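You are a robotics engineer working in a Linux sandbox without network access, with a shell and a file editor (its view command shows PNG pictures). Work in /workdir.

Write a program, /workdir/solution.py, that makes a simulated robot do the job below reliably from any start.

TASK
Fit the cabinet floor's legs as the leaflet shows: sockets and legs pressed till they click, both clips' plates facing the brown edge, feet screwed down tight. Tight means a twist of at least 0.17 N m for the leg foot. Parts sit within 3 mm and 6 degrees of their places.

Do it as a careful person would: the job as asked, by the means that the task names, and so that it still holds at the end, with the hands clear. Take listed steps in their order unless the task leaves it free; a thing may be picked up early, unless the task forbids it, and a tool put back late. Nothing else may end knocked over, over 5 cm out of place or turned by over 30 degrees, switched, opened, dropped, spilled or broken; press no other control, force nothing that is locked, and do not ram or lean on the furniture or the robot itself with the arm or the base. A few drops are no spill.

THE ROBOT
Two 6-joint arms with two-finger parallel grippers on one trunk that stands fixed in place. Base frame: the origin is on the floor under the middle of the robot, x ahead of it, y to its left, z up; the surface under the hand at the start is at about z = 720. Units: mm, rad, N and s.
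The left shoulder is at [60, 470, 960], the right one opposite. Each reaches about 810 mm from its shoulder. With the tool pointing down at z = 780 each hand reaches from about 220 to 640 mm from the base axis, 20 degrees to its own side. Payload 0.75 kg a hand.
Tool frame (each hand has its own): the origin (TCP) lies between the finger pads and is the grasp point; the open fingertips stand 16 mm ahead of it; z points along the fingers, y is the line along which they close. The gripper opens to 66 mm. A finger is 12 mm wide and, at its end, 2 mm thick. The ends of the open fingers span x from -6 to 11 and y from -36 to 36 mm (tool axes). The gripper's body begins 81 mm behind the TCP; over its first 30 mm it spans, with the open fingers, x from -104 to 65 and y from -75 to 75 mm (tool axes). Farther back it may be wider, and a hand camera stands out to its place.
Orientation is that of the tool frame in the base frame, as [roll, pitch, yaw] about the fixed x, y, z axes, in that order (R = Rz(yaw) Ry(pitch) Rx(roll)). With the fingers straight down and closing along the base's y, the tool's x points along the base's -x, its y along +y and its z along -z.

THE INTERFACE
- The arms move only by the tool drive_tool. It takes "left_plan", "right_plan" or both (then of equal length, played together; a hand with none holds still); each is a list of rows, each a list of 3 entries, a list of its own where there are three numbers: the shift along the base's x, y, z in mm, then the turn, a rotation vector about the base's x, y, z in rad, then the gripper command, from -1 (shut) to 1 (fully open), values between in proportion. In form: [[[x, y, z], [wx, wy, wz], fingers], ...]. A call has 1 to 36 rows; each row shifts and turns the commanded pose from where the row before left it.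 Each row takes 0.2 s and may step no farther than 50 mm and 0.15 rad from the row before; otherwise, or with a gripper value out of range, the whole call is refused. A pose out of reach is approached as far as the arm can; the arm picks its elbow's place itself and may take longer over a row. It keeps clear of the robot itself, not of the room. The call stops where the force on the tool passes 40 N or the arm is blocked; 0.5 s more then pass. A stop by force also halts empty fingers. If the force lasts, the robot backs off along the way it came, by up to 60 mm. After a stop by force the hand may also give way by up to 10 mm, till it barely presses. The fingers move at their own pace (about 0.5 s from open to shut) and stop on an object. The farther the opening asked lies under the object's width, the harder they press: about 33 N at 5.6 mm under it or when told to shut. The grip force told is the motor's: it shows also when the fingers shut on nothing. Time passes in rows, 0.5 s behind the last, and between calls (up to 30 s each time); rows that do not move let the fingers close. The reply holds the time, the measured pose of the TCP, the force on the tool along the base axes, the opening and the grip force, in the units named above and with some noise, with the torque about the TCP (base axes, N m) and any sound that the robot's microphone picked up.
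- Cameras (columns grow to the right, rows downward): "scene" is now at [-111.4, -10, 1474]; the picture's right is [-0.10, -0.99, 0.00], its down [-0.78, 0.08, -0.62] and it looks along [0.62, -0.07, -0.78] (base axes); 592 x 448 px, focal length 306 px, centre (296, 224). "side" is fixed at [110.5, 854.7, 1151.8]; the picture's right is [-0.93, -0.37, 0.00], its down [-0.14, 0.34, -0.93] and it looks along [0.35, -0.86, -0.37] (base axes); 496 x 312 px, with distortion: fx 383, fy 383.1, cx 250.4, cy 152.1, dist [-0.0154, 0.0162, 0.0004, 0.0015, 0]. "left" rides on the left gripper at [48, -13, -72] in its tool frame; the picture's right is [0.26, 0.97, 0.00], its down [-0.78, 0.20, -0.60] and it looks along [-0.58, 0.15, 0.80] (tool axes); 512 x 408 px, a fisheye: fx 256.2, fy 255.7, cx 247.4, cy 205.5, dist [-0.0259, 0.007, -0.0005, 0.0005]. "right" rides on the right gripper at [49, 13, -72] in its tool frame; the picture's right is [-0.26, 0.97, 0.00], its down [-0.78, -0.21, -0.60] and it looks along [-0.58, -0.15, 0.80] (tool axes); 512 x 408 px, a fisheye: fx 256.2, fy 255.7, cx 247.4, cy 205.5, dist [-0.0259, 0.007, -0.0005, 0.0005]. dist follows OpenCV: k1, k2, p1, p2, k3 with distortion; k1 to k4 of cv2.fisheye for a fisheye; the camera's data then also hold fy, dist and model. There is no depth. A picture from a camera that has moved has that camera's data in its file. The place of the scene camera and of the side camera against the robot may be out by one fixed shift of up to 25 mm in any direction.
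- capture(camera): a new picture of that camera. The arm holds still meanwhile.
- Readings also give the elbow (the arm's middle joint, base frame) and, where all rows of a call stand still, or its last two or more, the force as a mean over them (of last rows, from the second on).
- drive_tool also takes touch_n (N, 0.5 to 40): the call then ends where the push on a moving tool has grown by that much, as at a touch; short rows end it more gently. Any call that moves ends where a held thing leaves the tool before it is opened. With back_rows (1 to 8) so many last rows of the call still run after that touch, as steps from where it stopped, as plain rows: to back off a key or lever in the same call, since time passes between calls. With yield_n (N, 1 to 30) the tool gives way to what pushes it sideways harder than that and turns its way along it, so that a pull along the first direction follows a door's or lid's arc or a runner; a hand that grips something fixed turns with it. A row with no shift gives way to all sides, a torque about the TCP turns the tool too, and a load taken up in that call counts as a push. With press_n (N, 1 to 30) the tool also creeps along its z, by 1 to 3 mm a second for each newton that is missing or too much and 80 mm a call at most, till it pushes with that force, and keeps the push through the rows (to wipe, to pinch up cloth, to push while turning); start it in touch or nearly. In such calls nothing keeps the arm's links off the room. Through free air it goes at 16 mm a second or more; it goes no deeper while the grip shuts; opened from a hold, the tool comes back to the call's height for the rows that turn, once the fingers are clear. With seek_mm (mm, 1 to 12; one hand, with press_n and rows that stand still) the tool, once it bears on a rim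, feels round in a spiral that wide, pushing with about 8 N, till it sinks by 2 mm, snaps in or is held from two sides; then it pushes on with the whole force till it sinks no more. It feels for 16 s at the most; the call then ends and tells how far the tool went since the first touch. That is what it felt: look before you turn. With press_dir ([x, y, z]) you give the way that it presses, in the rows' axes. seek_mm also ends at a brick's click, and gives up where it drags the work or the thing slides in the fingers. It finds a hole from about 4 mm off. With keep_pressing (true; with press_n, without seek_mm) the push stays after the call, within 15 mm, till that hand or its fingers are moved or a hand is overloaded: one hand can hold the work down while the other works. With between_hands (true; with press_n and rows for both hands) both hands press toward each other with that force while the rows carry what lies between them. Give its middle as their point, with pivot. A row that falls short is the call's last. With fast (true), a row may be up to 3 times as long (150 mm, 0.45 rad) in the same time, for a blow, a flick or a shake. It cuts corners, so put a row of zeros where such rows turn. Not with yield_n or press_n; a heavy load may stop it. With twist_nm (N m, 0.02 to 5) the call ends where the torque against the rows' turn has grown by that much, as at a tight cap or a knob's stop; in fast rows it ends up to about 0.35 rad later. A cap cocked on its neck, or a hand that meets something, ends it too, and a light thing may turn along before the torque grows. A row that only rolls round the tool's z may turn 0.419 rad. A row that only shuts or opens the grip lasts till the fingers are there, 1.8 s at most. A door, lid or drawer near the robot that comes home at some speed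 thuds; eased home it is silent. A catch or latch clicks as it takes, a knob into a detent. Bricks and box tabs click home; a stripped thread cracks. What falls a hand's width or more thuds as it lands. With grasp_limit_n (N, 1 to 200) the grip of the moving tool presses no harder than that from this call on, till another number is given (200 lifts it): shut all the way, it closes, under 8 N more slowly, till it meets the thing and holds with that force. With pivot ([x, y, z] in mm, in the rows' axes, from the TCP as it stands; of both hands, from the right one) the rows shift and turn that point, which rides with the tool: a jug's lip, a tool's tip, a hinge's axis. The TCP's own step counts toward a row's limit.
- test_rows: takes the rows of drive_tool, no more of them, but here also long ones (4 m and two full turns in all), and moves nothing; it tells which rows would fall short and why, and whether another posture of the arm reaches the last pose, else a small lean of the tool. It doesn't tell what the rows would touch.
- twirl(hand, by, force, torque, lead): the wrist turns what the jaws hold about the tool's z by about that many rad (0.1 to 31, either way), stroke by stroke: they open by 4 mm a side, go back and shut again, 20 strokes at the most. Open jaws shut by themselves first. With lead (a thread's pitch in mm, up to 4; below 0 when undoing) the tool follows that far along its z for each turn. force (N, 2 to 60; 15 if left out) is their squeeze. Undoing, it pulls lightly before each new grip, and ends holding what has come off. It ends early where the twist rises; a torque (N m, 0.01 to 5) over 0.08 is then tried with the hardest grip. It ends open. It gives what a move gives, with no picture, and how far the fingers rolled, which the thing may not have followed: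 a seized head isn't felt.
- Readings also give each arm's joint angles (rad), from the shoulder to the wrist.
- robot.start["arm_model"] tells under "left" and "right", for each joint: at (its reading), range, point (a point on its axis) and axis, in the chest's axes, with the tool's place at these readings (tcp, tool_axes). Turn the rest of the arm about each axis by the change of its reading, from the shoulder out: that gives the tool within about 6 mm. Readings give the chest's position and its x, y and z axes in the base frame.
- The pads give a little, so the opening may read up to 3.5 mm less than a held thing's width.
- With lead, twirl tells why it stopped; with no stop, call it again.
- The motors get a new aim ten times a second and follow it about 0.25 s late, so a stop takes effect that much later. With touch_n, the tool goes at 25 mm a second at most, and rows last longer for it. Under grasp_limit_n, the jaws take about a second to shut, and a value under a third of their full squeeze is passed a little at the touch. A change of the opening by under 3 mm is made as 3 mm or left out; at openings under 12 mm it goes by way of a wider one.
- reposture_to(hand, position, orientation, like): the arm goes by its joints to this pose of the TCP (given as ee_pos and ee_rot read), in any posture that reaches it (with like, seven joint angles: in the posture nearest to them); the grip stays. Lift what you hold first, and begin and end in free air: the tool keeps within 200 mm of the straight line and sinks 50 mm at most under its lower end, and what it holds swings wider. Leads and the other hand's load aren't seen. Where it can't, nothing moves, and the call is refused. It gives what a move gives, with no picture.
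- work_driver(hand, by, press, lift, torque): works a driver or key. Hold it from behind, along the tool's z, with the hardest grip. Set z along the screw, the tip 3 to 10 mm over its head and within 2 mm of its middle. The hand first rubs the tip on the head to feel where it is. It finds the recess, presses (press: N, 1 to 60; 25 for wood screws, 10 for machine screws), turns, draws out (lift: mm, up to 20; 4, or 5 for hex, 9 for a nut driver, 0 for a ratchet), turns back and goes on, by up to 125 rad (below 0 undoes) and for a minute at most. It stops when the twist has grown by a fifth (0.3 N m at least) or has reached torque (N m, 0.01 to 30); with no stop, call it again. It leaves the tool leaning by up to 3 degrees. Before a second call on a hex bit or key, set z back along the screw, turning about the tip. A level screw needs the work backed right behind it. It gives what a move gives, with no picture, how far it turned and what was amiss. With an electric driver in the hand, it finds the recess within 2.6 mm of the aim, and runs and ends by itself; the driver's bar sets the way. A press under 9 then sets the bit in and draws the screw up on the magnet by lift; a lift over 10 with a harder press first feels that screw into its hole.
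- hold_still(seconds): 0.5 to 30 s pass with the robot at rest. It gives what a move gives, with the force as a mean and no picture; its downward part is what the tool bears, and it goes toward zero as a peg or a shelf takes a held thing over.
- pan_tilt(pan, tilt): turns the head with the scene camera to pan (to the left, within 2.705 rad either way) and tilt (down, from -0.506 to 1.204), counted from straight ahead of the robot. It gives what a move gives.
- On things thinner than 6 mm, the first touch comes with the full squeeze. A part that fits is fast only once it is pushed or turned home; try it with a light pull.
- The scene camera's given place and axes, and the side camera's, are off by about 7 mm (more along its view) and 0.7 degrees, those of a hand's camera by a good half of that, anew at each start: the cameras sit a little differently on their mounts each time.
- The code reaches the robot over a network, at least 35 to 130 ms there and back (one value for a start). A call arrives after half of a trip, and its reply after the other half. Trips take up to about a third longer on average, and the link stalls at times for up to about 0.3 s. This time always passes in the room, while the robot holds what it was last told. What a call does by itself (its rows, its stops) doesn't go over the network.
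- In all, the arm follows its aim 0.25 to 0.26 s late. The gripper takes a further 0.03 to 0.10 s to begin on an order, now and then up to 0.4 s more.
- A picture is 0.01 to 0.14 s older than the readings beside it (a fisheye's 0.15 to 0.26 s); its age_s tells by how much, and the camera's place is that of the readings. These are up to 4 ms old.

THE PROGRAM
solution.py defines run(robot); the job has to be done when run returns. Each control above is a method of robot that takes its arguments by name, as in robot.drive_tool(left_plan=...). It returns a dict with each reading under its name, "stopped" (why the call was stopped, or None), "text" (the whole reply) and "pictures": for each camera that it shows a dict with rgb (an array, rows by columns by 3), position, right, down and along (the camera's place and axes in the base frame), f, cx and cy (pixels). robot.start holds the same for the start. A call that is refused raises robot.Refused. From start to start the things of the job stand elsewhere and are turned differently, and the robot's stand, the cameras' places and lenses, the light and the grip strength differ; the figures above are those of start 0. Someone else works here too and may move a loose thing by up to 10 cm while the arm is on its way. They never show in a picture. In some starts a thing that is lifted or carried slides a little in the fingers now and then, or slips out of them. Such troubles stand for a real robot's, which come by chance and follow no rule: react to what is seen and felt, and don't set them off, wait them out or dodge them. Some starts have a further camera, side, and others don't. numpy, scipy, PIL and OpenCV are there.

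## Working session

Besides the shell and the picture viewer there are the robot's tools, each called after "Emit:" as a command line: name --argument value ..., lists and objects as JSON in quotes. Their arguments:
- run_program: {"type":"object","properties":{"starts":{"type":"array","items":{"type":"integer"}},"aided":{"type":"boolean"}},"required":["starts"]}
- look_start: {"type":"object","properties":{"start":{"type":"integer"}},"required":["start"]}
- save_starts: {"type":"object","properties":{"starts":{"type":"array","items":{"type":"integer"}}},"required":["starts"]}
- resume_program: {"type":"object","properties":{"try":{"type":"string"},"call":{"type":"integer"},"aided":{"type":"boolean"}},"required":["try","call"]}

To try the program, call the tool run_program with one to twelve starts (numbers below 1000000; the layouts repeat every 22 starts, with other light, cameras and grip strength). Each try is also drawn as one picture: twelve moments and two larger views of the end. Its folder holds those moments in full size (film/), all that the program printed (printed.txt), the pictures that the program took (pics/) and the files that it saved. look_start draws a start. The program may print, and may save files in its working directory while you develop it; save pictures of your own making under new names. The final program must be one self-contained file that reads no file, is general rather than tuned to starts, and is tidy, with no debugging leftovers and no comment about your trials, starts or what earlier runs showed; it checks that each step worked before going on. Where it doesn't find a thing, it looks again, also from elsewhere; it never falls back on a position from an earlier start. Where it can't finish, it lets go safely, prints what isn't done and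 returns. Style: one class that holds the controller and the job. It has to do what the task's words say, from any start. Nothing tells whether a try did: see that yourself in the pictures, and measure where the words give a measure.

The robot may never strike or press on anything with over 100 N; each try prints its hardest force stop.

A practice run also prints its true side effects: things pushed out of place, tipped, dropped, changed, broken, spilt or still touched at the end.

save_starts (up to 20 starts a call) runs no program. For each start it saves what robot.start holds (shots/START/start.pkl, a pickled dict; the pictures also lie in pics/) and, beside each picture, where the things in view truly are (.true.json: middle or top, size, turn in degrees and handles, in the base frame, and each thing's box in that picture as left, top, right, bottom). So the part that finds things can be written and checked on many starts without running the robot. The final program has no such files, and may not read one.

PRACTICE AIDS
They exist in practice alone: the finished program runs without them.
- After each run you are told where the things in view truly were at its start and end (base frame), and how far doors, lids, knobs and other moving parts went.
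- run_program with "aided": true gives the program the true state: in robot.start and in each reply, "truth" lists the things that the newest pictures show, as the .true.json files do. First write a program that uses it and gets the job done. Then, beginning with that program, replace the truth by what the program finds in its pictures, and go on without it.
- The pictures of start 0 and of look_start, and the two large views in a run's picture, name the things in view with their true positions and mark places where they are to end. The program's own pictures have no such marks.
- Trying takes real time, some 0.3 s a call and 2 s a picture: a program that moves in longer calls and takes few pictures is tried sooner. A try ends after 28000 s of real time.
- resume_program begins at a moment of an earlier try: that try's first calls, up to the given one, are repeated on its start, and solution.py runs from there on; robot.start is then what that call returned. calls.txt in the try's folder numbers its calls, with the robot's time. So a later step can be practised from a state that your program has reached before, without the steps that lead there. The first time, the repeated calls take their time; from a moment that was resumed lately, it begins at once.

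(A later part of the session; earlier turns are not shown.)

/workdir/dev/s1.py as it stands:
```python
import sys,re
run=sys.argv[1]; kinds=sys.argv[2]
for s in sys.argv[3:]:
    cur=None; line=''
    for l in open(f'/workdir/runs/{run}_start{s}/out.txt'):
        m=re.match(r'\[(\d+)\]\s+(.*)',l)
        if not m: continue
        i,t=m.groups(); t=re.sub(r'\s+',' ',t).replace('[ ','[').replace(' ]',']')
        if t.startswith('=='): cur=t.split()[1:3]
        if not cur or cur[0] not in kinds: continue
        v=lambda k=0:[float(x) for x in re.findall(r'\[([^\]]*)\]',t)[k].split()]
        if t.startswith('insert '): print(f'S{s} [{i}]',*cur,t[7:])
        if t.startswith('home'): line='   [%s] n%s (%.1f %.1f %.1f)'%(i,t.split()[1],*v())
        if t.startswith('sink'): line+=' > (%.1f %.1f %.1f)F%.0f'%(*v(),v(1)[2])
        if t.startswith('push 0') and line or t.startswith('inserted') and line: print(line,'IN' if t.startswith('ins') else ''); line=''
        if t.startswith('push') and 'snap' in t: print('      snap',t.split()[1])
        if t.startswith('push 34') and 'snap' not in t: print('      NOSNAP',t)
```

```bash
cd /workdir && sed -i "s/        if t.startswith('push 0') and line/        if t.startswith('seek'): line+=' SEEK (%.1f %.1f %.1f)'%tuple(v())\n&/" dev/s1.py && python3 dev/s1.py 024 socket,leg 23 11 13 15 16 18 19 20 21 8 14 | awk '/^S/{h=$0;next} /SEEK|NOSNAP/{print h; print; s=1; next} /snap/&&s{print} {s=0}' | cut -c1-160; echo; python3 dev/s1.py 024 clip,foot 23 11 13 15 16 17 18 19 20 21 8 14 | awk '/^S/{h=$0;next} !/IN$/{print h; print}' | cut -c1-160 | head -40
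```

```text
S23 [90] socket 3 head -26 lean 20 strain 0.5
   [99] n6 (-0.2 0.1 -0.3) > (0.1 0.9 -0.1)F7 > (0.1 1.2 -0.7)F9 SEEK (-0.7 -0.8 -7.4) IN
      snap 11
S11 [290] leg 2 head 1 lean 60 strain 0.0
   [298] n5 (0.3 0.1 -0.3) > (1.4 -0.3 -2.5)F4 > (1.8 -0.4 -2.7)F6 > (2.7 -0.8 -2.8)F9 SEEK (3.8 -1.3 -16.7) IN
      snap 16
S11 [334] leg 0 head -105 lean 55 strain 0.0
   [342] n3 (0.6 0.2 -0.5) > (0.3 -0.5 -3.2)F2 > (0.6 -0.8 -3.4)F6 > (0.5 -2.0 -3.5)F10 SEEK (0.0 -5.3 -17.8) IN
      snap 16
S13 [120] socket 1 head 71 lean 30 strain 0.3
   [127] n4 (0.5 0.1 0.1) > (0.1 0.7 -1.8)F8 > (0.4 1.0 -2.0)F13 > (1.0 1.2 -2.6)F15 SEEK (0.0 2.0 -10.2) IN
      snap 16
S13 [187] socket 0 head 18 lean 21 strain 0.0
      NOSNAP push 34 [-2.24 -0.24 2.05] F [9. -3.1 24.5] 
S13 [187] socket 0 head 18 lean 21 strain 0.0
      NOSNAP push 34 [-2.76 1. 1.2] F [7.3 -5. 26.6] 
      snap 21
S15 [289] leg 2 head 15 lean 55 strain 0.0
   [296] n2 (0.4 -0.2 -0.5) > (1.8 0.3 -2.2)F2 > (2.5 0.3 -2.4)F7 > (3.4 0.3 -2.5)F9 SEEK (7.5 -0.4 -16.4) IN
      snap 16
S18 [118] socket 1 head -252 lean 40 strain 0.0
   [130] n7 (0.1 0.4 -0.1) > (-0.1 1.5 -1.1)F8 > (0.1 1.5 -1.4)F12 > (0.4 1.3 -2.5)F15 SEEK (-1.2 2.4 -8.3) IN
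      snap 16
S19 [121] socket 1 head -230 lean 10 strain 0.3
   [131] n7 (1.1 -0.4 0.5) > (0.7 0.3 -0.8)F5 > (1.0 0.3 -1.0)F9 SEEK (-0.5 -2.9 -7.7) IN
      snap 16
S19 [215] socket 0 head 7 lean 10 strain 0.0
   [225] n7 (0.9 -0.4 1.5) > (2.8 -0.2 2.7)F21 SEEK (3.1 6.1 2.7) 
S20 [78] socket 3 head 12 lean 30 strain 0.0
      NOSNAP push 34 [-5.37 -0.1 -1.04] F [9.7 6.7 29.1] 
      snap 30
S20 [188] socket 2 head 8 lean 20 strain 0.0
   [196] n5 (-0.2 0.1 -0.8) > (0.0 1.2 -0.3)F7 > (1.1 1.3 -0.8)F10 SEEK (2.1 2.2 -6.7) IN
      snap 16
S20 [221] socket 0 head -15 lean 10 strain 0.0
      NOSNAP push 34 [-2.52 2.06 -2.7] F [5.5 -4.5 29.3] 
      snap 21
S20 [395] leg 2 head 15 lean 55 strain 0.0
   [401] n3 (-0.3 -0.4 0.7) > (1.5 -0.5 -2.2)F3 > (2.5 -0.2 -2.2)F7 > (3.1 -0.4 -2.3)F9 SEEK (6.4 -0.1 -16.6) IN
      snap 16
S20 [438] leg 0 head 45 lean 55 strain 0.0
   [445] n2 (0.0 0.0 0.2) > (1.4 0.0 -2.8)F2 > (1.9 0.1 -2.9)F9 > (1.9 0.1 -3.1)F12 SEEK (3.1 0.7 -17.1) IN
      snap 16
S21 [80] socket 3 head 60 lean 40 strain 0.4
   [90] n5 (0.1 0.1 0.4) > (0.3 1.2 0.6)F6 > (1.7 2.1 0.5)F7 SEEK (4.8 3.5 -4.6) IN
      snap 26
S8 [393] leg 0 head -105 lean 70 strain 0.0
   [397] n1 (0.4 -0.1 0.3) > (1.2 -0.4 -1.4)F5 > (1.2 -0.6 -1.6)F9 > (0.7 -0.5 -2.3)F11 SEEK (0.2 -1.1 -16.1) IN
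      snap 16
S14 [228] leg 3 head -90 lean 55 strain 0.0
   [234] n3 (-0.3 -0.2 0.1) > (0.4 0.3 -1.6)F2 > (1.9 0.2 -1.8)F6 > (2.1 0.9 -1.7)F10 SEEK (3.1 4.7 -16.2) IN
      snap 16

S15 [357] clip 1 head -196 lean 0 strain 0.0
   [361] n1 (0.4 -0.1 -0.4) > (2.0 1.9 1.9)F13 > (2.2 2.1 1.5)F14 
S15 [419] foot 3 head -1 lean 20 strain 0.0
   [433] n7 (-1.1 -1.0 -3.2) > (1.5 -0.2 -2.0)F9 > (2.2 -0.0 -2.1)F8 > (3.0 0.0 -1.9)F10 
S15 [419] foot 3 head -1 lean 20 strain 0.0
   [443] n2 (0.4 -0.2 1.0) > (0.6 -0.5 -1.7)F5 > (2.0 0.1 -1.6)F9 > (2.7 0.3 -1.7)F12 
S15 [419] foot 3 head -1 lean 20 strain 0.0
   [453] n2 (0.4 -0.3 1.4) > (-0.4 -0.2 -1.8)F3 > (1.2 -0.0 -2.0)F8 > (1.7 0.1 -2.1)F12 
S15 [714] foot 0 head -182 lean 0 strain 0.0
   [720] n1 (-0.3 -0.3 -1.3) > (0.3 -0.1 -1.9)F12 > (0.8 -0.1 -1.8)F15 > (1.3 -0.5 -1.9)F19 
S15 [714] foot 0 head -182 lean 0 strain 0.0
   [729] n3 (0.0 -0.4 0.3) > (0.5 -0.4 -1.7)F9 > (1.6 -0.4 -1.9)F15 > (1.9 -0.4 -1.9)F18 
S15 [714] foot 0 head -182 lean 0 strain 0.0
   [739] n4 (0.4 -0.3 0.4) > (0.5 -0.4 -2.1)F10 > (0.9 -0.3 -2.1)F13 > (1.1 -0.4 -2.0)F19 
S15 [714] foot 0 head -182 lean 0 strain 0.0
   [748] n3 (0.1 -0.6 0.5) > (1.0 0.2 -1.6)F9 > (1.7 0.1 -1.8)F15 > (2.2 -0.0 -1.9)F18 
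S15 [714] foot 0 head -182 lean 0 strain 0.0
   [757] n3 (0.2 0.0 0.8) > (0.4 -0.3 -1.9)F9 > (1.6 -0.3 -2.1)F14 > (2.1 -0.5 -2.3)F18 
S16 [592] foot 2 head -59 lean 20 strain 0.0
   [599] n2 (0.5 -0.2 -0.0) > (2.1 -0.6 0.1)F5 > (2.4 -0.9 -0.2)F5 
S16 [592] foot 2 head -59 lean 20 strain 0.0
   [608] n2 (0.1 -0.0 0.3) > (-0.0 -0.6 -1.4)F4 > (1.1 -1.0 -1.8)F10 > (1.2 -1.2 -1.8)F10 
S20 [522] foot 3 head 60 lean 30 strain 0.0
   [528] n3 (0.5 0.1 -1.0) > (2.0 1.1 1.3)F6 > (2.5 1.7 1.1)F6 
S20 [927] foot 3 head 74 lean 60 strain 0.0
   [937] n3 (0.3 -0.4 1.3) > (1.4 0.3 3.5)F9 
S20 [927] foot 3 head 74 lean 60 strain 0.0
   [948] n7 (0.8 0.3 1.6) > (2.2 1.3 3.8)F12 
S20 [927] foot 3 head 74 lean 60 strain 0.0
   [959] n7 (0.7 0.4 3.0) > (1.8 1.4 5.5)F15 
S20 [927] foot 3 head 74 lean 60 strain 0.0
   [970] n7 (0.7 0.3 2.1) > (1.7 1.1 4.5)F13 
S20 [927] foot 3 head 74 lean 60 strain 0.0
   [981] n7 (0.2 1.2 2.5) > (1.4 1.6 4.6)F13 
S20 [1385] foot 3 head 59 lean 30 strain 0.0
   [1401] n7 (2.7 0.6 6.2) > (3.7 1.8 8.8)F2 
S20 [1385] foot 3 head 59 lean 30 strain 0.0
   [1414] n7 (2.6 0.2 3.9) > (3.5 0.9 6.4)F22 
S20 [1385] foot 3 head 59 lean 30 strain 0.0
   [1425] n7 (1.2 2.0 6.0) > (2.1 2.5 8.3)F28 
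```

```bash
cd /workdir && grep -n "==\|SETBACK\|!!\|pick False\|search\|inserted None\|inspect.*False" runs/024_start8/out.txt | cut -c1-150 | grep -v "stopped in row 3 .* it sank" | sed -n '/foot/,$p' | head -30; echo;  grep -n "==\|SETBACK\|!!\|pick False\|search\|inserted None\|inspect.*False" runs/024_start20/out.txt | cut -c1-150 | grep -v "stopped in row 3 .* it sank" | sed -n '/foot/,$p' | head -24
```

```text
267:[463] == foot 3  real 1439 
270:[470] == foot 3  real 1453 held
277:[479] == foot 3  real 1482 held
311:[547] == foot 1  real 1867 
314:[554] == foot 1  real 1905 held
317:[563] == foot 1  real 1930 
320:[573] == foot 1  real 1948 held
327:[580] == foot 1  real 1970 held
366:[660] == foot 2  real 2389 
369:[667] == foot 2  real 2409 held
379:[681] == foot 2  real 2468 held
390:[710]   !! left stopped in row 3 (left hand): the force on the tool passed its limit at 49 N (the readings are from after the stop); the commanded
391:[712]   !! left stopped in row 3 (left hand): the force on the tool passed its limit at 48 N (the readings are from after the stop); the commanded
393:[713] SETBACK the foot is not where it should be
394:[715] == foot 2  real 2624 
395:[715]   search
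410:[802]   searched short 1
412:[802] == foot 0  real 2798 
413:[802]   search
414:[872]   searched short 1
416:[872] == foot 2  real 2940 
419:[874]   search
424:[946]   searched short 1
426:[946] == foot 0  real 3080 
427:[946]   search
428:[1016]   searched short 1
430:[1016] == foot 2  real 3212 
433:[1018]   search
434:[1088]   searched short 1
436:[1088] == foot 0  real 3343 

305:[513] == foot 3  real 1691 
308:[522] == foot 3  real 1708 held
327:[546] == foot 3  real 1799 held
342:[580]   !! right stopped in row 13 (right hand): the force on the tool passed its limit at 42 N (the readings are from after the stop); the comman
343:[582]   !! right stopped in row 13 (right hand): the force on the tool passed its limit at 42 N (the readings are from after the stop); the comman
345:[583] SETBACK the foot is not where it should be
346:[585] == foot 3  real 2052 
347:[585]   search
355:[665]   searched short 1
358:[673] == foot 3  real 2229 held
361:[682] == foot 3  real 2251 
362:[682]   search
367:[759]   searched short 1
370:[768] == foot 3  real 2405 held
376:[774]   !! right None pop [-1.7 -0.6 -1.1]
384:[783] == foot 3  real 2462 held
388:[794] SETBACK the foot is not where it should be
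389:[796] == foot 3  real 2488 
390:[796]   search
450:[920]   searched short 1
453:[927] == foot 3  real 2733 held
491:[995] == foot 3  real 3308 held
532:[1082] == foot 3  real 3672 
550:[1120] == foot 3  real 3739 
```

```bash
cd /workdir; wc -l src/*.py; ls; ls dev
```

```text
  160 src/a_geom.py
  303 src/b_vision.py
  318 src/c_parts.py
  364 src/d_control.py
   92 src/e_stock.py
  121 src/f_plan.py
  449 src/g_job.py
 1807 total
__pycache__
dev
pics
runs
shots
solution.py
src
start0
tmp
body1.py
cal1.py
cal2.py
cal3.py
cal4.py
cover.py
d1.py
d2.py
d3.py
d4.py
d5.py
d6.py
e1.py
e10.py
e11.py
e12.py
e13.py
e14.py
e15.py
e16.py
e17.py
e2.py
e3.py
e4.py
e5.py
e6.py
e7.py
e8.py
e9.py
fing.py
fr1.py
fr2.py
fr3.py
full.py
full2.py
geo.py
geo2.py
gshape.py
j1.py
j2.py
j3.py
j4.py
j5.py
lib.py
mk.sh
mock.py
mont.py
p1.py
plot.py
r1.py
r2.py
r3.py
s1.py
s2.py
seek1.py
t1.py
t2.py
t3.py
t4.py
t5.py
u1.py
u2.py
u3.py
v1.py
v2.py
v3.py
v4.py
wrap.py
xbase.py
xtra.py
xvis.py
```

```bash
cd /workdir; cat src/g_job.py
```

```text
    # ------------------------------------------------------------ handling parts

    def pick(self, route):
        """Takes a part. Returns False if it turns out to lie otherwise than the plan assumed."""
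        arm, part = route.arm, route.part
        kind, planned = part.kind, part.T
        self.park(self.other(arm))
        arm.grip = route.opening
        part.misses.append(planned @ route.grasp)
        self.travel(arm, planned @ route.grasp @ pose(-STAND_OFF * Z))
        part.quality = min(part.quality, 1.)
        view = self.take_stock(arm)
        if not self.is_loose(part) or part.kind is not kind:
            self.last_seen = [planned[:3, 3]]
            return False
        if kind is SOCKET and not part.known:
            part.T = pose(part.T[:3, 3], swing(planned[:3, 2], part.T[:3, 2]) @ planned[:3, :3])
        fit = fit_pose([view], kind, part.T, [3, 3, 3, 4 * DEG, 4 * DEG, 4 * DEG], (8, 5, 3, 2, 2))
        if fit.score < 0.4:
            part.quality = 0.5
            return False
        part.T, part.quality = fit.T, max(part.quality, WELL_SEEN)
        goal, change = part.T @ route.grasp, difference(part.T, planned)
        if (norm(change[:3]) > 12 or norm(change[3:]) > 12 * DEG or np.isinf(self.strain(arm, goal))
                or self.room(self.obstacles(without=part), [goal, goal @ pose(-15 * Z)], route.opening).min() < -3):
            return False
        self.glide(arm, goal @ pose(-28 * Z))
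        self.glide(arm, goal)
        if self.settle(arm, goal, 1.1, 3) > 6:
            self.let_go(arm, route.opening, 40)
            return False
        self.set_fingers(arm, 0, grasp_limit_n=200)
        if not route.width - 4.5 < arm.opening < route.width + 2:
            part.quality = 0.5
            self.let_go(arm, route.opening)
            return False
        self.loose = [other for other in self.loose if other is not part]
        arm.held = altered(part, T=inverse(route.grasp), width=route.width, firm=route.firm, known=part.known * (kind is LEG),
                           clicked=False)
        self.glide(arm, shifted(self.tool(arm), 40 * Z))
        return True

    def let_go(self, arm, opening, back=STAND_OFF):
        """Opens the fingers and draws the hand back along them."""
        arm.held = None
        self.set_fingers(arm, opening)
        self.glide(arm, self.tool(arm) @ pose(-back * Z), 2)

    def check_hold(self, arm):
        """Takes a picture and finds how the held part lies in the fingers, where it may have slid."""
        view, held = self.look(arm), arm.held
        own, shape = altered(view, T=arm.mount), close_up(held.kind)
        spread = np.diag([4, 0.8, 4, 1.5 * DEG, 6 * DEG, 1.5 * DEG]) ** 2
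        spread[3:, 3:] += np.outer(held.T[:3, 2], held.T[:3, 2]) * (6 * DEG * (held.kind is CLIP)) ** 2
        fit = fit_pose([own], shape, held.T, spread, (10, 7, 5, 3, 2, 2))
        slides = [np.array([x, 0, z, 0, pitch * DEG, 0]) for x, z, pitch in product((-6, 0, 6), (-6, 0, 6), (-14, 0, 14))]
        rival = max((fit_pose([own], shape, nudged(held.T, slide), spread, (12, 8, 5, 3, 2, 2)) for slide in slides),
                    key=lambda fit: fit.score)
        fit = rival if rival.score > fit.score + 0.05 else fit
        if fit.score > 0.3:
            held.T = fit.T
        hide(view, apply(view.tool @ held.T, held.kind.skin[::2] * 1.04))
        return view

    def put_down(self, route):
        """Lays the held part on the floor."""
        arm, part = route.arm, route.arm.held
        self.travel(arm, shifted(route.goal @ inverse(part.T), 22 * Z))
        self.check_hold(arm)
        goal = route.goal @ inverse(part.T)
        self.glide(arm, shifted(goal, 4 * Z))
        self.settle(arm, shifted(goal, 4 * Z), 1.5, 2)
        self.glide(arm, shifted(goal, -0.5 * Z), 2)
        self.loose.append(loose_part(part.kind, self.tool(arm) @ part.T, 0.8, part.known))
        self.last_seen = [route.goal[:3, 3]]
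        self.let_go(arm, part.width + 14)
        self.take_stock(arm)

    def plan_showing(self, arm):
        """Where the other hand can see the held socket side on against the white floor.

        Returns, for each spin of the socket, this hand's pose, the other's as close by as it may come, and their cost.
        """
        viewer, held, obstacles = self.other(arm), arm.held, self.obstacles()
        shown = np.array([pose(axes=turn(262 * DEG * Y)) @ spun(spin * DEG) @ inverse(held.T) for spin in FINE_ROUND])
        seeing = np.array([pose(axes=turn(16 * DEG * Y)) @ pose(-apply(viewer.mount, distance * SIGHT))
                           for distance in range(165, 256, 10)])
        steps = np.sum([self.room(solid_set([(HAND_SPACE, T)]), shown, arm.opening, held) < -4 for T in seeing[:-1]], 0)
        seeing, best = seeing[steps], (np.inf, None)
        for spot, heading, slope in product(SPARE_SPOTS[:10], (90, 70, 50), (40, 55)):
            axes = pointing(arm.side * heading * DEG, slope * DEG)
            stage = pose(apply(self.floor, spot) - axes[:, 2] * 70 / np.cos(slope * DEG), axes)
            costs = self.strain(arm, stage @ shown) + self.strain(viewer, stage @ seeing) + steps / 4 + (spot[1] / 120) ** 2
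            if np.sort(costs)[5] < best[0]:
                costs[self.room(obstacles, stage @ shown, arm.opening, held) < 10] = np.inf
                costs[self.room(obstacles, stage @ seeing, FULL_OPENING) < 10] = np.inf
                best = min(best, (np.sort(costs)[5], (stage @ shown, stage @ seeing, costs)), key=lambda option: option[0])
        return best[1]

    def find_pegs(self, arm):
        """Shows the held socket to the other hand's camera to see where its pegs are. Returns whether they were seen."""
        viewer, held = self.other(arm), arm.held
        self.check_hold(arm)
        showing = self.plan_showing(arm)
        if not showing:
            return False
        shown, seeing, costs = showing
        preference = 0.3 * np.abs(self.posture(arm, shown)[:, 5] - arm.q[5])
        for attempt in range(4):
            choice = (costs + preference).argmin()
            self.travel(arm, shown[choice])
            self.travel(viewer, seeing[choice])
            view = self.look(viewer)
            self.park(viewer)
            pegs = sight_pegs(view, self.tool(arm) @ held.T)
            held.T = held.T @ spun(pegs.spin)
            if pegs.clear and pegs.doubt < (1.4 + 0.3 * attempt) * DEG:
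                held.known = 1.
                break
            line = np.einsum('nij,j->ni', shown[:, :3, :3], held.T[:3, 1])
            askew = np.arccos(np.abs(line @ unit(shown[choice][:3, 3] - view.T[:3, 3])))
            preference, costs[choice] = ((askew - 45 * DEG) / (15 * DEG)) ** 2, np.inf
        return held.known > 0

    # ------------------------------------------------------------ fitting

    def locate_floor(self, view):
        """The floor's pose as a picture shows it, or as last known. The floor may slide a little as it is worked on."""
        fit = self.sight_floor(view, rough=False)
        if fit.score < 0.6:
            fit = max(fit, fit_pose([view], self.assembly(), self.floor, [10, 10, 3, DEG, DEG, 3 * DEG], (24, 16, 10, 6, 4, 3, 2)),
                      key=lambda fit: fit.score)
        if fit.score < 0.45 or fit.count < 25:
            return self.floor
        slide = difference(fit.T, self.floor) * [1, 1, 0, 0, 0, 1]
        if fit.score > 0.65 and norm(slide[:2]) + 150 * abs(slide[5]) > 3:
            self.floor = nudged(self.floor, slide)
        return fit.T

    def over(self, arm, seat, height):
        """The tool's pose at which the held part is at a height above a seat."""
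        return shifted(seat, height * Z) @ inverse(arm.held.T)

    def height_over(self, arm, seat):
        return (self.tool(arm) @ arm.held.T - seat)[2, 3]

    def align(self, place, spin):
        """Hovers over a place, and returns the pose that the held part will have in it; None if that is out of reach."""
        arm, hover = place.arm, place.kind.entry + 7
        seat = self.floor @ place.local @ spin
        for _ in range(4):
            self.glide(arm, self.over(arm, seat, hover), 2)
            seat = self.locate_floor(self.check_hold(arm)) @ place.local @ spin
            if np.isinf(self.strain(arm, self.over(arm, seat, hover))):
                return None
            change = difference(self.over(arm, seat, hover), self.tool(arm))
            if norm(change[:3]) < 4 and norm(change[3:]) < 2.5 * DEG:
                break
        return seat

    def push(self, arm, axes, force):
        """Pushes the held part straight down from where it is, keeping it set along these axes."""
        middle = apply(self.tool(arm), arm.held.T[:3, 3])
        return self.bear(arm, self.over(arm, pose(middle, axes), 0), -force * Z, middle)

    def enter(self, arm, seat):
        """Lowers the held part from just above its place. Returns whether it went in."""
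        kind = arm.held.kind

        def depth():
            return kind.entry - self.height_over(arm, seat)

        self.sink(arm, 7, 7)
        for hopeless in (-2, 1.2):
            if hopeless < depth() < kind.bite + 0.2:
                self.sink(arm, 3, 3)
        if depth() > kind.bite or kind is CLIP or kind is FOOT:
            return depth() > kind.bite
        self.feel_in(arm)
        return depth() > kind.bite - 1.2

    def insert(self, place, spin):
        """Sets the held part into its place. Returns the pose that it will have at home, or None if it doesn't go in."""
        arm, kind = place.arm, place.kind
        self.travel(arm, self.over(arm, self.floor @ place.local @ spin, kind.entry + 24), 0)
        for offset in ((0, 0), (0, 0), (0.9, 0), (-0.9, 0), (0, 0.9), (0, -0.9))[:3 if kind is SOCKET else 6]:
            seat = self.align(place, spin)
            if seat is None:
                break
            seat = shifted(seat, [*offset, 0])
            self.home_in(arm, self.over(arm, seat, kind.entry + 2.5), apply(arm.held.T, kind.skin[:, 2].min() * Z))
            if self.enter(arm, seat):
                return seat
            self.push(arm, seat[:3, :3], 0)
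        self.glide(arm, shifted(self.tool(arm), 25 * Z))
        return None

    def press_home(self, arm, seat):
        """Presses the held part down, harder and harder, till it clicks; if it doesn't, again with a slight lean."""
        held, across = arm.held, self.tool(arm)[:3, 1]
        if self.height_over(arm, seat) > 8:
            seat = pose([*apply(self.tool(arm), held.T[:3, 3])[:2], seat[2, 3]], seat[:3, :3])
            self.follow(arm, self.line(arm, self.over(arm, seat, 5), 3))
        for lean in (0 * Z, 0 * Z, across, -across, np.cross(across, Z), np.cross(Z, across)):
            axes = turn(2.5 * DEG * lean) @ seat[:3, :3]
            for force in (6, 11, 16, 21, 26, 30, 34, 37):
                if held.clicked or self.height_over(arm, seat) < -5 or self.push(arm, axes, force)['stopped']:
                    break
            self.push(arm, seat[:3, :3], 0)
            if held.clicked:
                return True
            self.check_hold(arm)
        return held.kind is SOCKET and self.height_over(arm, seat) < 2.5

    def slide_down(self, arm, seat):
        """Slides the held clip down its leg till it is on the socket."""
        for height in (38, 26, 14, 5, 0.5):
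            self.follow(arm, self.line(arm, self.over(arm, seat, height), 3))
            if self.height_over(arm, seat) > height + 6:
                return False
        return True

    def inspect(self, place):
        """Takes a picture of a place. Returns whether its part is in it."""
        view = self.look(place.arm)
        seat = self.locate_floor(view) @ place.local
        fit = fit_pose([view], close_up(place.kind), seat, [2, 2, 4, 3 * DEG, 3 * DEG, 6 * DEG], (10, 6, 4, 3, 2, 2))
        return fit.score > 0.25 and norm(fit.T[:3, 3] - seat[:3, 3]) < 6

    def vacate(self, place):
        """Notes that a place's part has come off and lies near it."""
        place.filled = place.done = False
        self.last_seen = [apply(self.floor, place.local[:3, 3])]

    def fit_held(self, place):
        """Fits the part in the hand to its place. Returns False if the part has to be taken anew."""
        arm, kind = place.arm, place.kind
        if kind is SOCKET and not arm.held.known and not self.find_pegs(arm):
            return False
        route = self.plan_fitting(arm.held, place)
        seat = route and self.insert(place, inverse(self.floor @ place.local) @ route.goal)
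        if seat is None:
            return False
        if kind is FOOT:
            place.filled = True
            return True
        home = self.slide_down(arm, seat) if kind is CLIP else self.press_home(arm, seat)
        if not home:
            self.follow(arm, self.line(arm, self.over(arm, seat, kind.entry + 20), 3))
            return False
        place.filled = place.done = True
        self.let_go(arm, arm.held.width + 13, 70 if kind is CLIP else STAND_OFF)
        if kind is CLIP:
            self.square_clip(place)
        elif not self.inspect(place):
            self.vacate(place)
        return True

    # ------------------------------------------------------------ screwing

    def sweep(self, place, hold):
        """The headings of the foot between which a hold can turn it clockwise in one stroke."""
        arm, middle = place.arm, self.floor @ place.local
        radial = heading_of(middle[:3, 3] - arm.shoulder) - heading_of(middle[:, 0]) - heading_of(hold[:, 1]) + np.pi / 2
        angles = radial + np.arange(90, -91, -5) * DEG
        poses = np.array([middle @ spun(angle) @ hold for angle in angles])
        fine = (self.room(self.obstacles(without=place), poses, FULL_OPENING) > 2) & (self.strain(arm, poses) < 1.5)
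        fine &= self.strain(arm, shifted(poses, FOOT.entry * Z)) < 1.5
        runs = np.split(angles, np.flatnonzero(np.diff(fine)) + 1)[int(not fine[0])::2]
        return max(((run[0], run[-1]) for run in runs), key=lambda ends: ends[0] - ends[1], default=(0, 0))

    def orbit(self, arm, axis, hold, start, end, sink=0., step=0.1, **options):
        """Takes the tool round the z of a pose."""
        count = int(abs(end - start) / step) + 1
        poses = [axis @ pose(-sink * share * Z) @ spun(start + (end - start) * share) @ hold
                 for share in np.arange(1, count + 1) / count]
        return self.follow(arm, self.posture(arm, np.array(poses)), **options)

    def sight_foot(self, place, foot):
        """Takes a picture, and returns the pose of a foot that stands in its leg and its height above its seat."""
        view = self.look(place.arm)
        fit = fit_pose([view], FOOT, foot, [2, 2, 3, DEG, DEG, DEG], (12, 8, 5, 3, 2, 2))
        foot = fit.T if fit.score > 0.4 else foot
        hide(view, apply(foot, FOOT.skin[::2] * 1.04))
        seat = self.locate_floor(view) @ place.local
        offset = apply(inverse(seat), foot[:3, 3])
        return seat @ pose(offset * [0.6, 0.6, 1]), offset[2]

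    def stroke(self, place, foot, hold, first, last, gently):
        """Grips the foot, turns it, lets go and turns back. Returns the angle turned and whether the twist ended it."""
        arm, upright, start = place.arm, hold[2, 2] < -0.999, foot @ spun(first) @ hold
        error = difference(self.tool(arm), start)
        if (norm(error[:2]) if upright else abs(error[:3] @ start[:3, 1])) > 0.9 or norm(error[:3]) > 2.2:
            self.home_in(arm, start, apply(inverse(hold), 8 * Z), 0.6, 5)
        axis = self.tool(arm) @ inverse(spun(first) @ hold) if upright else foot
        self.set_fingers(arm, 0, grasp_limit_n=20)
        if abs(arm.opening - 48.5) > 3:
            if arm.opening < 36:
                self.vacate(place)
            raise RuntimeError('the foot is not where it should be')
        grip = inverse(axis @ spun(first)) @ self.tool(arm)
        reply = self.orbit(arm, axis, grip, first, last, LEAD * (first - last), 0.05 if gently else 0.1, twist_nm=TIGHT)
        angle = wrap(-heading_of((inverse(axis @ spun(first)) @ self.tool(arm) @ inverse(grip))[:, 0]) - 1.5) + 1.5
        self.set_fingers(arm, 62)
        self.orbit(arm, shifted(axis, -LEAD * angle * Z), hold, first - angle, first, rest=2)
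        return angle, bool(reply['stopped'])

    def screw_down(self, place):
        """Turns a foot that stands in its leg, stroke by stroke, till it is down and tight."""
        arm, holds = place.arm, [grasp(8, 0, lean * DEG, PAD * [lean > 0, 1, 1]) for lean in range(0, 46, 5)]
        sweeps = [self.sweep(place, hold) for hold in holds]
        choice = np.argmax([first - last - 7.5 * DEG * k for k, (first, last) in enumerate(sweeps)])
        (first, last), hold = sweeps[choice], holds[choice]
        foot, turned, stops = self.floor @ place.local @ pose(LEAD * THREAD * Z), 0, 0
        self.let_go(arm, FULL_OPENING, 35)
        self.travel(arm, foot @ spun(first) @ hold @ pose(-35 * Z), 1)
        self.glide(arm, foot @ spun(first) @ hold, 2)
        for _ in range(int(2 * THREAD / max(first - last, 0.5))):
            foot, height = self.sight_foot(place, foot)
            if stops >= (2 if turned > 0.96 * THREAD else 4):
                place.done = height < 3.5
                break
            angle, stopped = self.stroke(place, foot, hold, first, last, turned + first - last > 0.9 * THREAD)
            stops = 0 if not stopped else stops + 1 if angle < 25 * DEG else 1
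            foot, turned = shifted(foot, -LEAD * angle * Z), turned + angle
        self.let_go(arm, FULL_OPENING, 45)

    # ------------------------------------------------------------ turning the clips

    def sight_clip(self, place):
        """Takes a picture, and returns a fitted clip's place and how far the clip is turned from it (None if unseen)."""
        view = self.look(place.arm)
        seat = self.locate_floor(view) @ place.local
        spread = [1, 1, 1.5, 1.5 * DEG, 1.5 * DEG, 8 * DEG]
        fit = max((fit_pose([view], CLIP, seat @ spun(spin * DEG), spread, (8, 5, 3, 2, 2)) for spin in range(-40, 41, 8)),
                  key=lambda fit: fit.score)
        spin = heading_of((inverse(seat) @ fit.T)[:, 0])
        return pose(fit.T[:3, 3], seat[:3, :3]), spin if fit.score > 0.4 else None

    def square_clip(self, place):
        """Turns a fitted clip by its plate till that faces the brown edge. Returns whether it does."""
        arm, hold = place.arm, PLATE @ grasp(1, 0, 35 * DEG)
        self.park(self.other(arm))
        arm.grip = 56
        self.travel(arm, self.floor @ place.local @ hold @ pose(-35 * Z))
        for attempt in range(7):
            seat, spin = self.sight_clip(place)
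            if spin is None or abs(spin) < (2.5 + 0.2 * attempt) * DEG or attempt == 6:
                break
            self.glide(arm, seat @ spun(spin) @ hold @ pose(-20 * Z))
            self.glide(arm, seat @ spun(spin) @ hold)
            self.home_in(arm, seat @ spun(spin) @ hold, PAD)
            self.set_fingers(arm, 0, grasp_limit_n=8)
            self.orbit(arm, seat, inverse(seat @ spun(spin)) @ self.tool(arm), spin, 0, step=0.02, rest=2)
            self.let_go(arm, 56, 35)
        return spin is not None and abs(spin) < 5 * DEG

    # ------------------------------------------------------------ the job

    def advance(self, place):
        """Takes one step toward filling a place. Returns False if no way is left."""
        kind = place.kind
        holder = next((arm for arm in self.arms if arm.held), None)
        if place.filled:
            self.screw_down(place)
        elif holder:
            if not (holder is place.arm and self.fit_held(place)):
                route = self.plan_put(holder, holder.held, place)
                if route is None:
                    return False
                self.put_down(route)
        else:
            self.clear_doubts()
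            if self.shortfall([kind]):
                self.search([kind])
            route = self.plan_next(place)
            if route is None:
                return False
            if kind is LEG and route.part.known < SURE and route.part.looks < 2:
                self.examine(route.part, route.part.looks)
                route.part.looks += 1
            else:
                self.pick(route)
        return True

    def recover(self):
        """Brings the hands into the open after a setback."""
        for arm in self.arms:
            if not arm.parked:
                if not arm.held:
                    self.set_fingers(arm, FULL_OPENING)
                self.glide(arm, shifted(self.tool(arm), 45 * Z))

    def set_up(self):
        for arm in self.arms:
            self.park(arm)
        if not self.find_floor():
            return False
        for arm in self.arms:
            self.park(self.other(arm))
            if not self.calibrate(arm):
                return False
        self.search(thorough=True)
        return True

    def persist(self, place, step):
        """Repeats a step of the work on a place till the place is done or no way is left."""
        for _ in range(24):
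            try:
                if place.done or not step(place):
                    break
            except (RuntimeError, self.robot.Refused) as setback:
                print(f'Setback: {setback}.')
                self.recover()
        return place.done

    def finish_clip(self, place):
        place.done = self.square_clip(place)
        return False

    def stand_down(self):
        """Lays down whatever is still held and parks the arms."""
        for arm in self.arms:
            if arm.held:
                spot = apply(self.floor, -(self.tool(arm)[2, :3] @ apply(arm.held.T, arm.held.kind.skin).T).min() * Z)
                self.travel(arm, pose(spot + 25 * Z, self.tool(arm)[:3, :3]))
                self.glide(arm, pose(spot, self.tool(arm)[:3, :3]), 2)
                self.let_go(arm, FULL_OPENING)
            self.park(arm)

    def fit_all(self, kind):
        """Fills all places of a kind, going round them again with a fresh look at the parts if one is left over."""
        for _ in range(3):
            if all([self.persist(place, self.advance) for place in self.places if place.kind is kind]):
                return True
            for part in self.loose:
                part.quality, part.looks = min(part.quality, 0.6 if part.kind is kind else 1), 0
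        return False

    def run(self):
        if self.set_up() and all(self.fit_all(kind) for kind in KINDS):
            for place in self.places:
                if place.kind is CLIP:
                    place.done = False
                    self.persist(place, self.finish_clip)
        self.stand_down()
        left = [place.kind.name for place in self.places if not place.done]
        print('Not done: ' + ', '.join(left) if left else 'All parts are fitted.')
```

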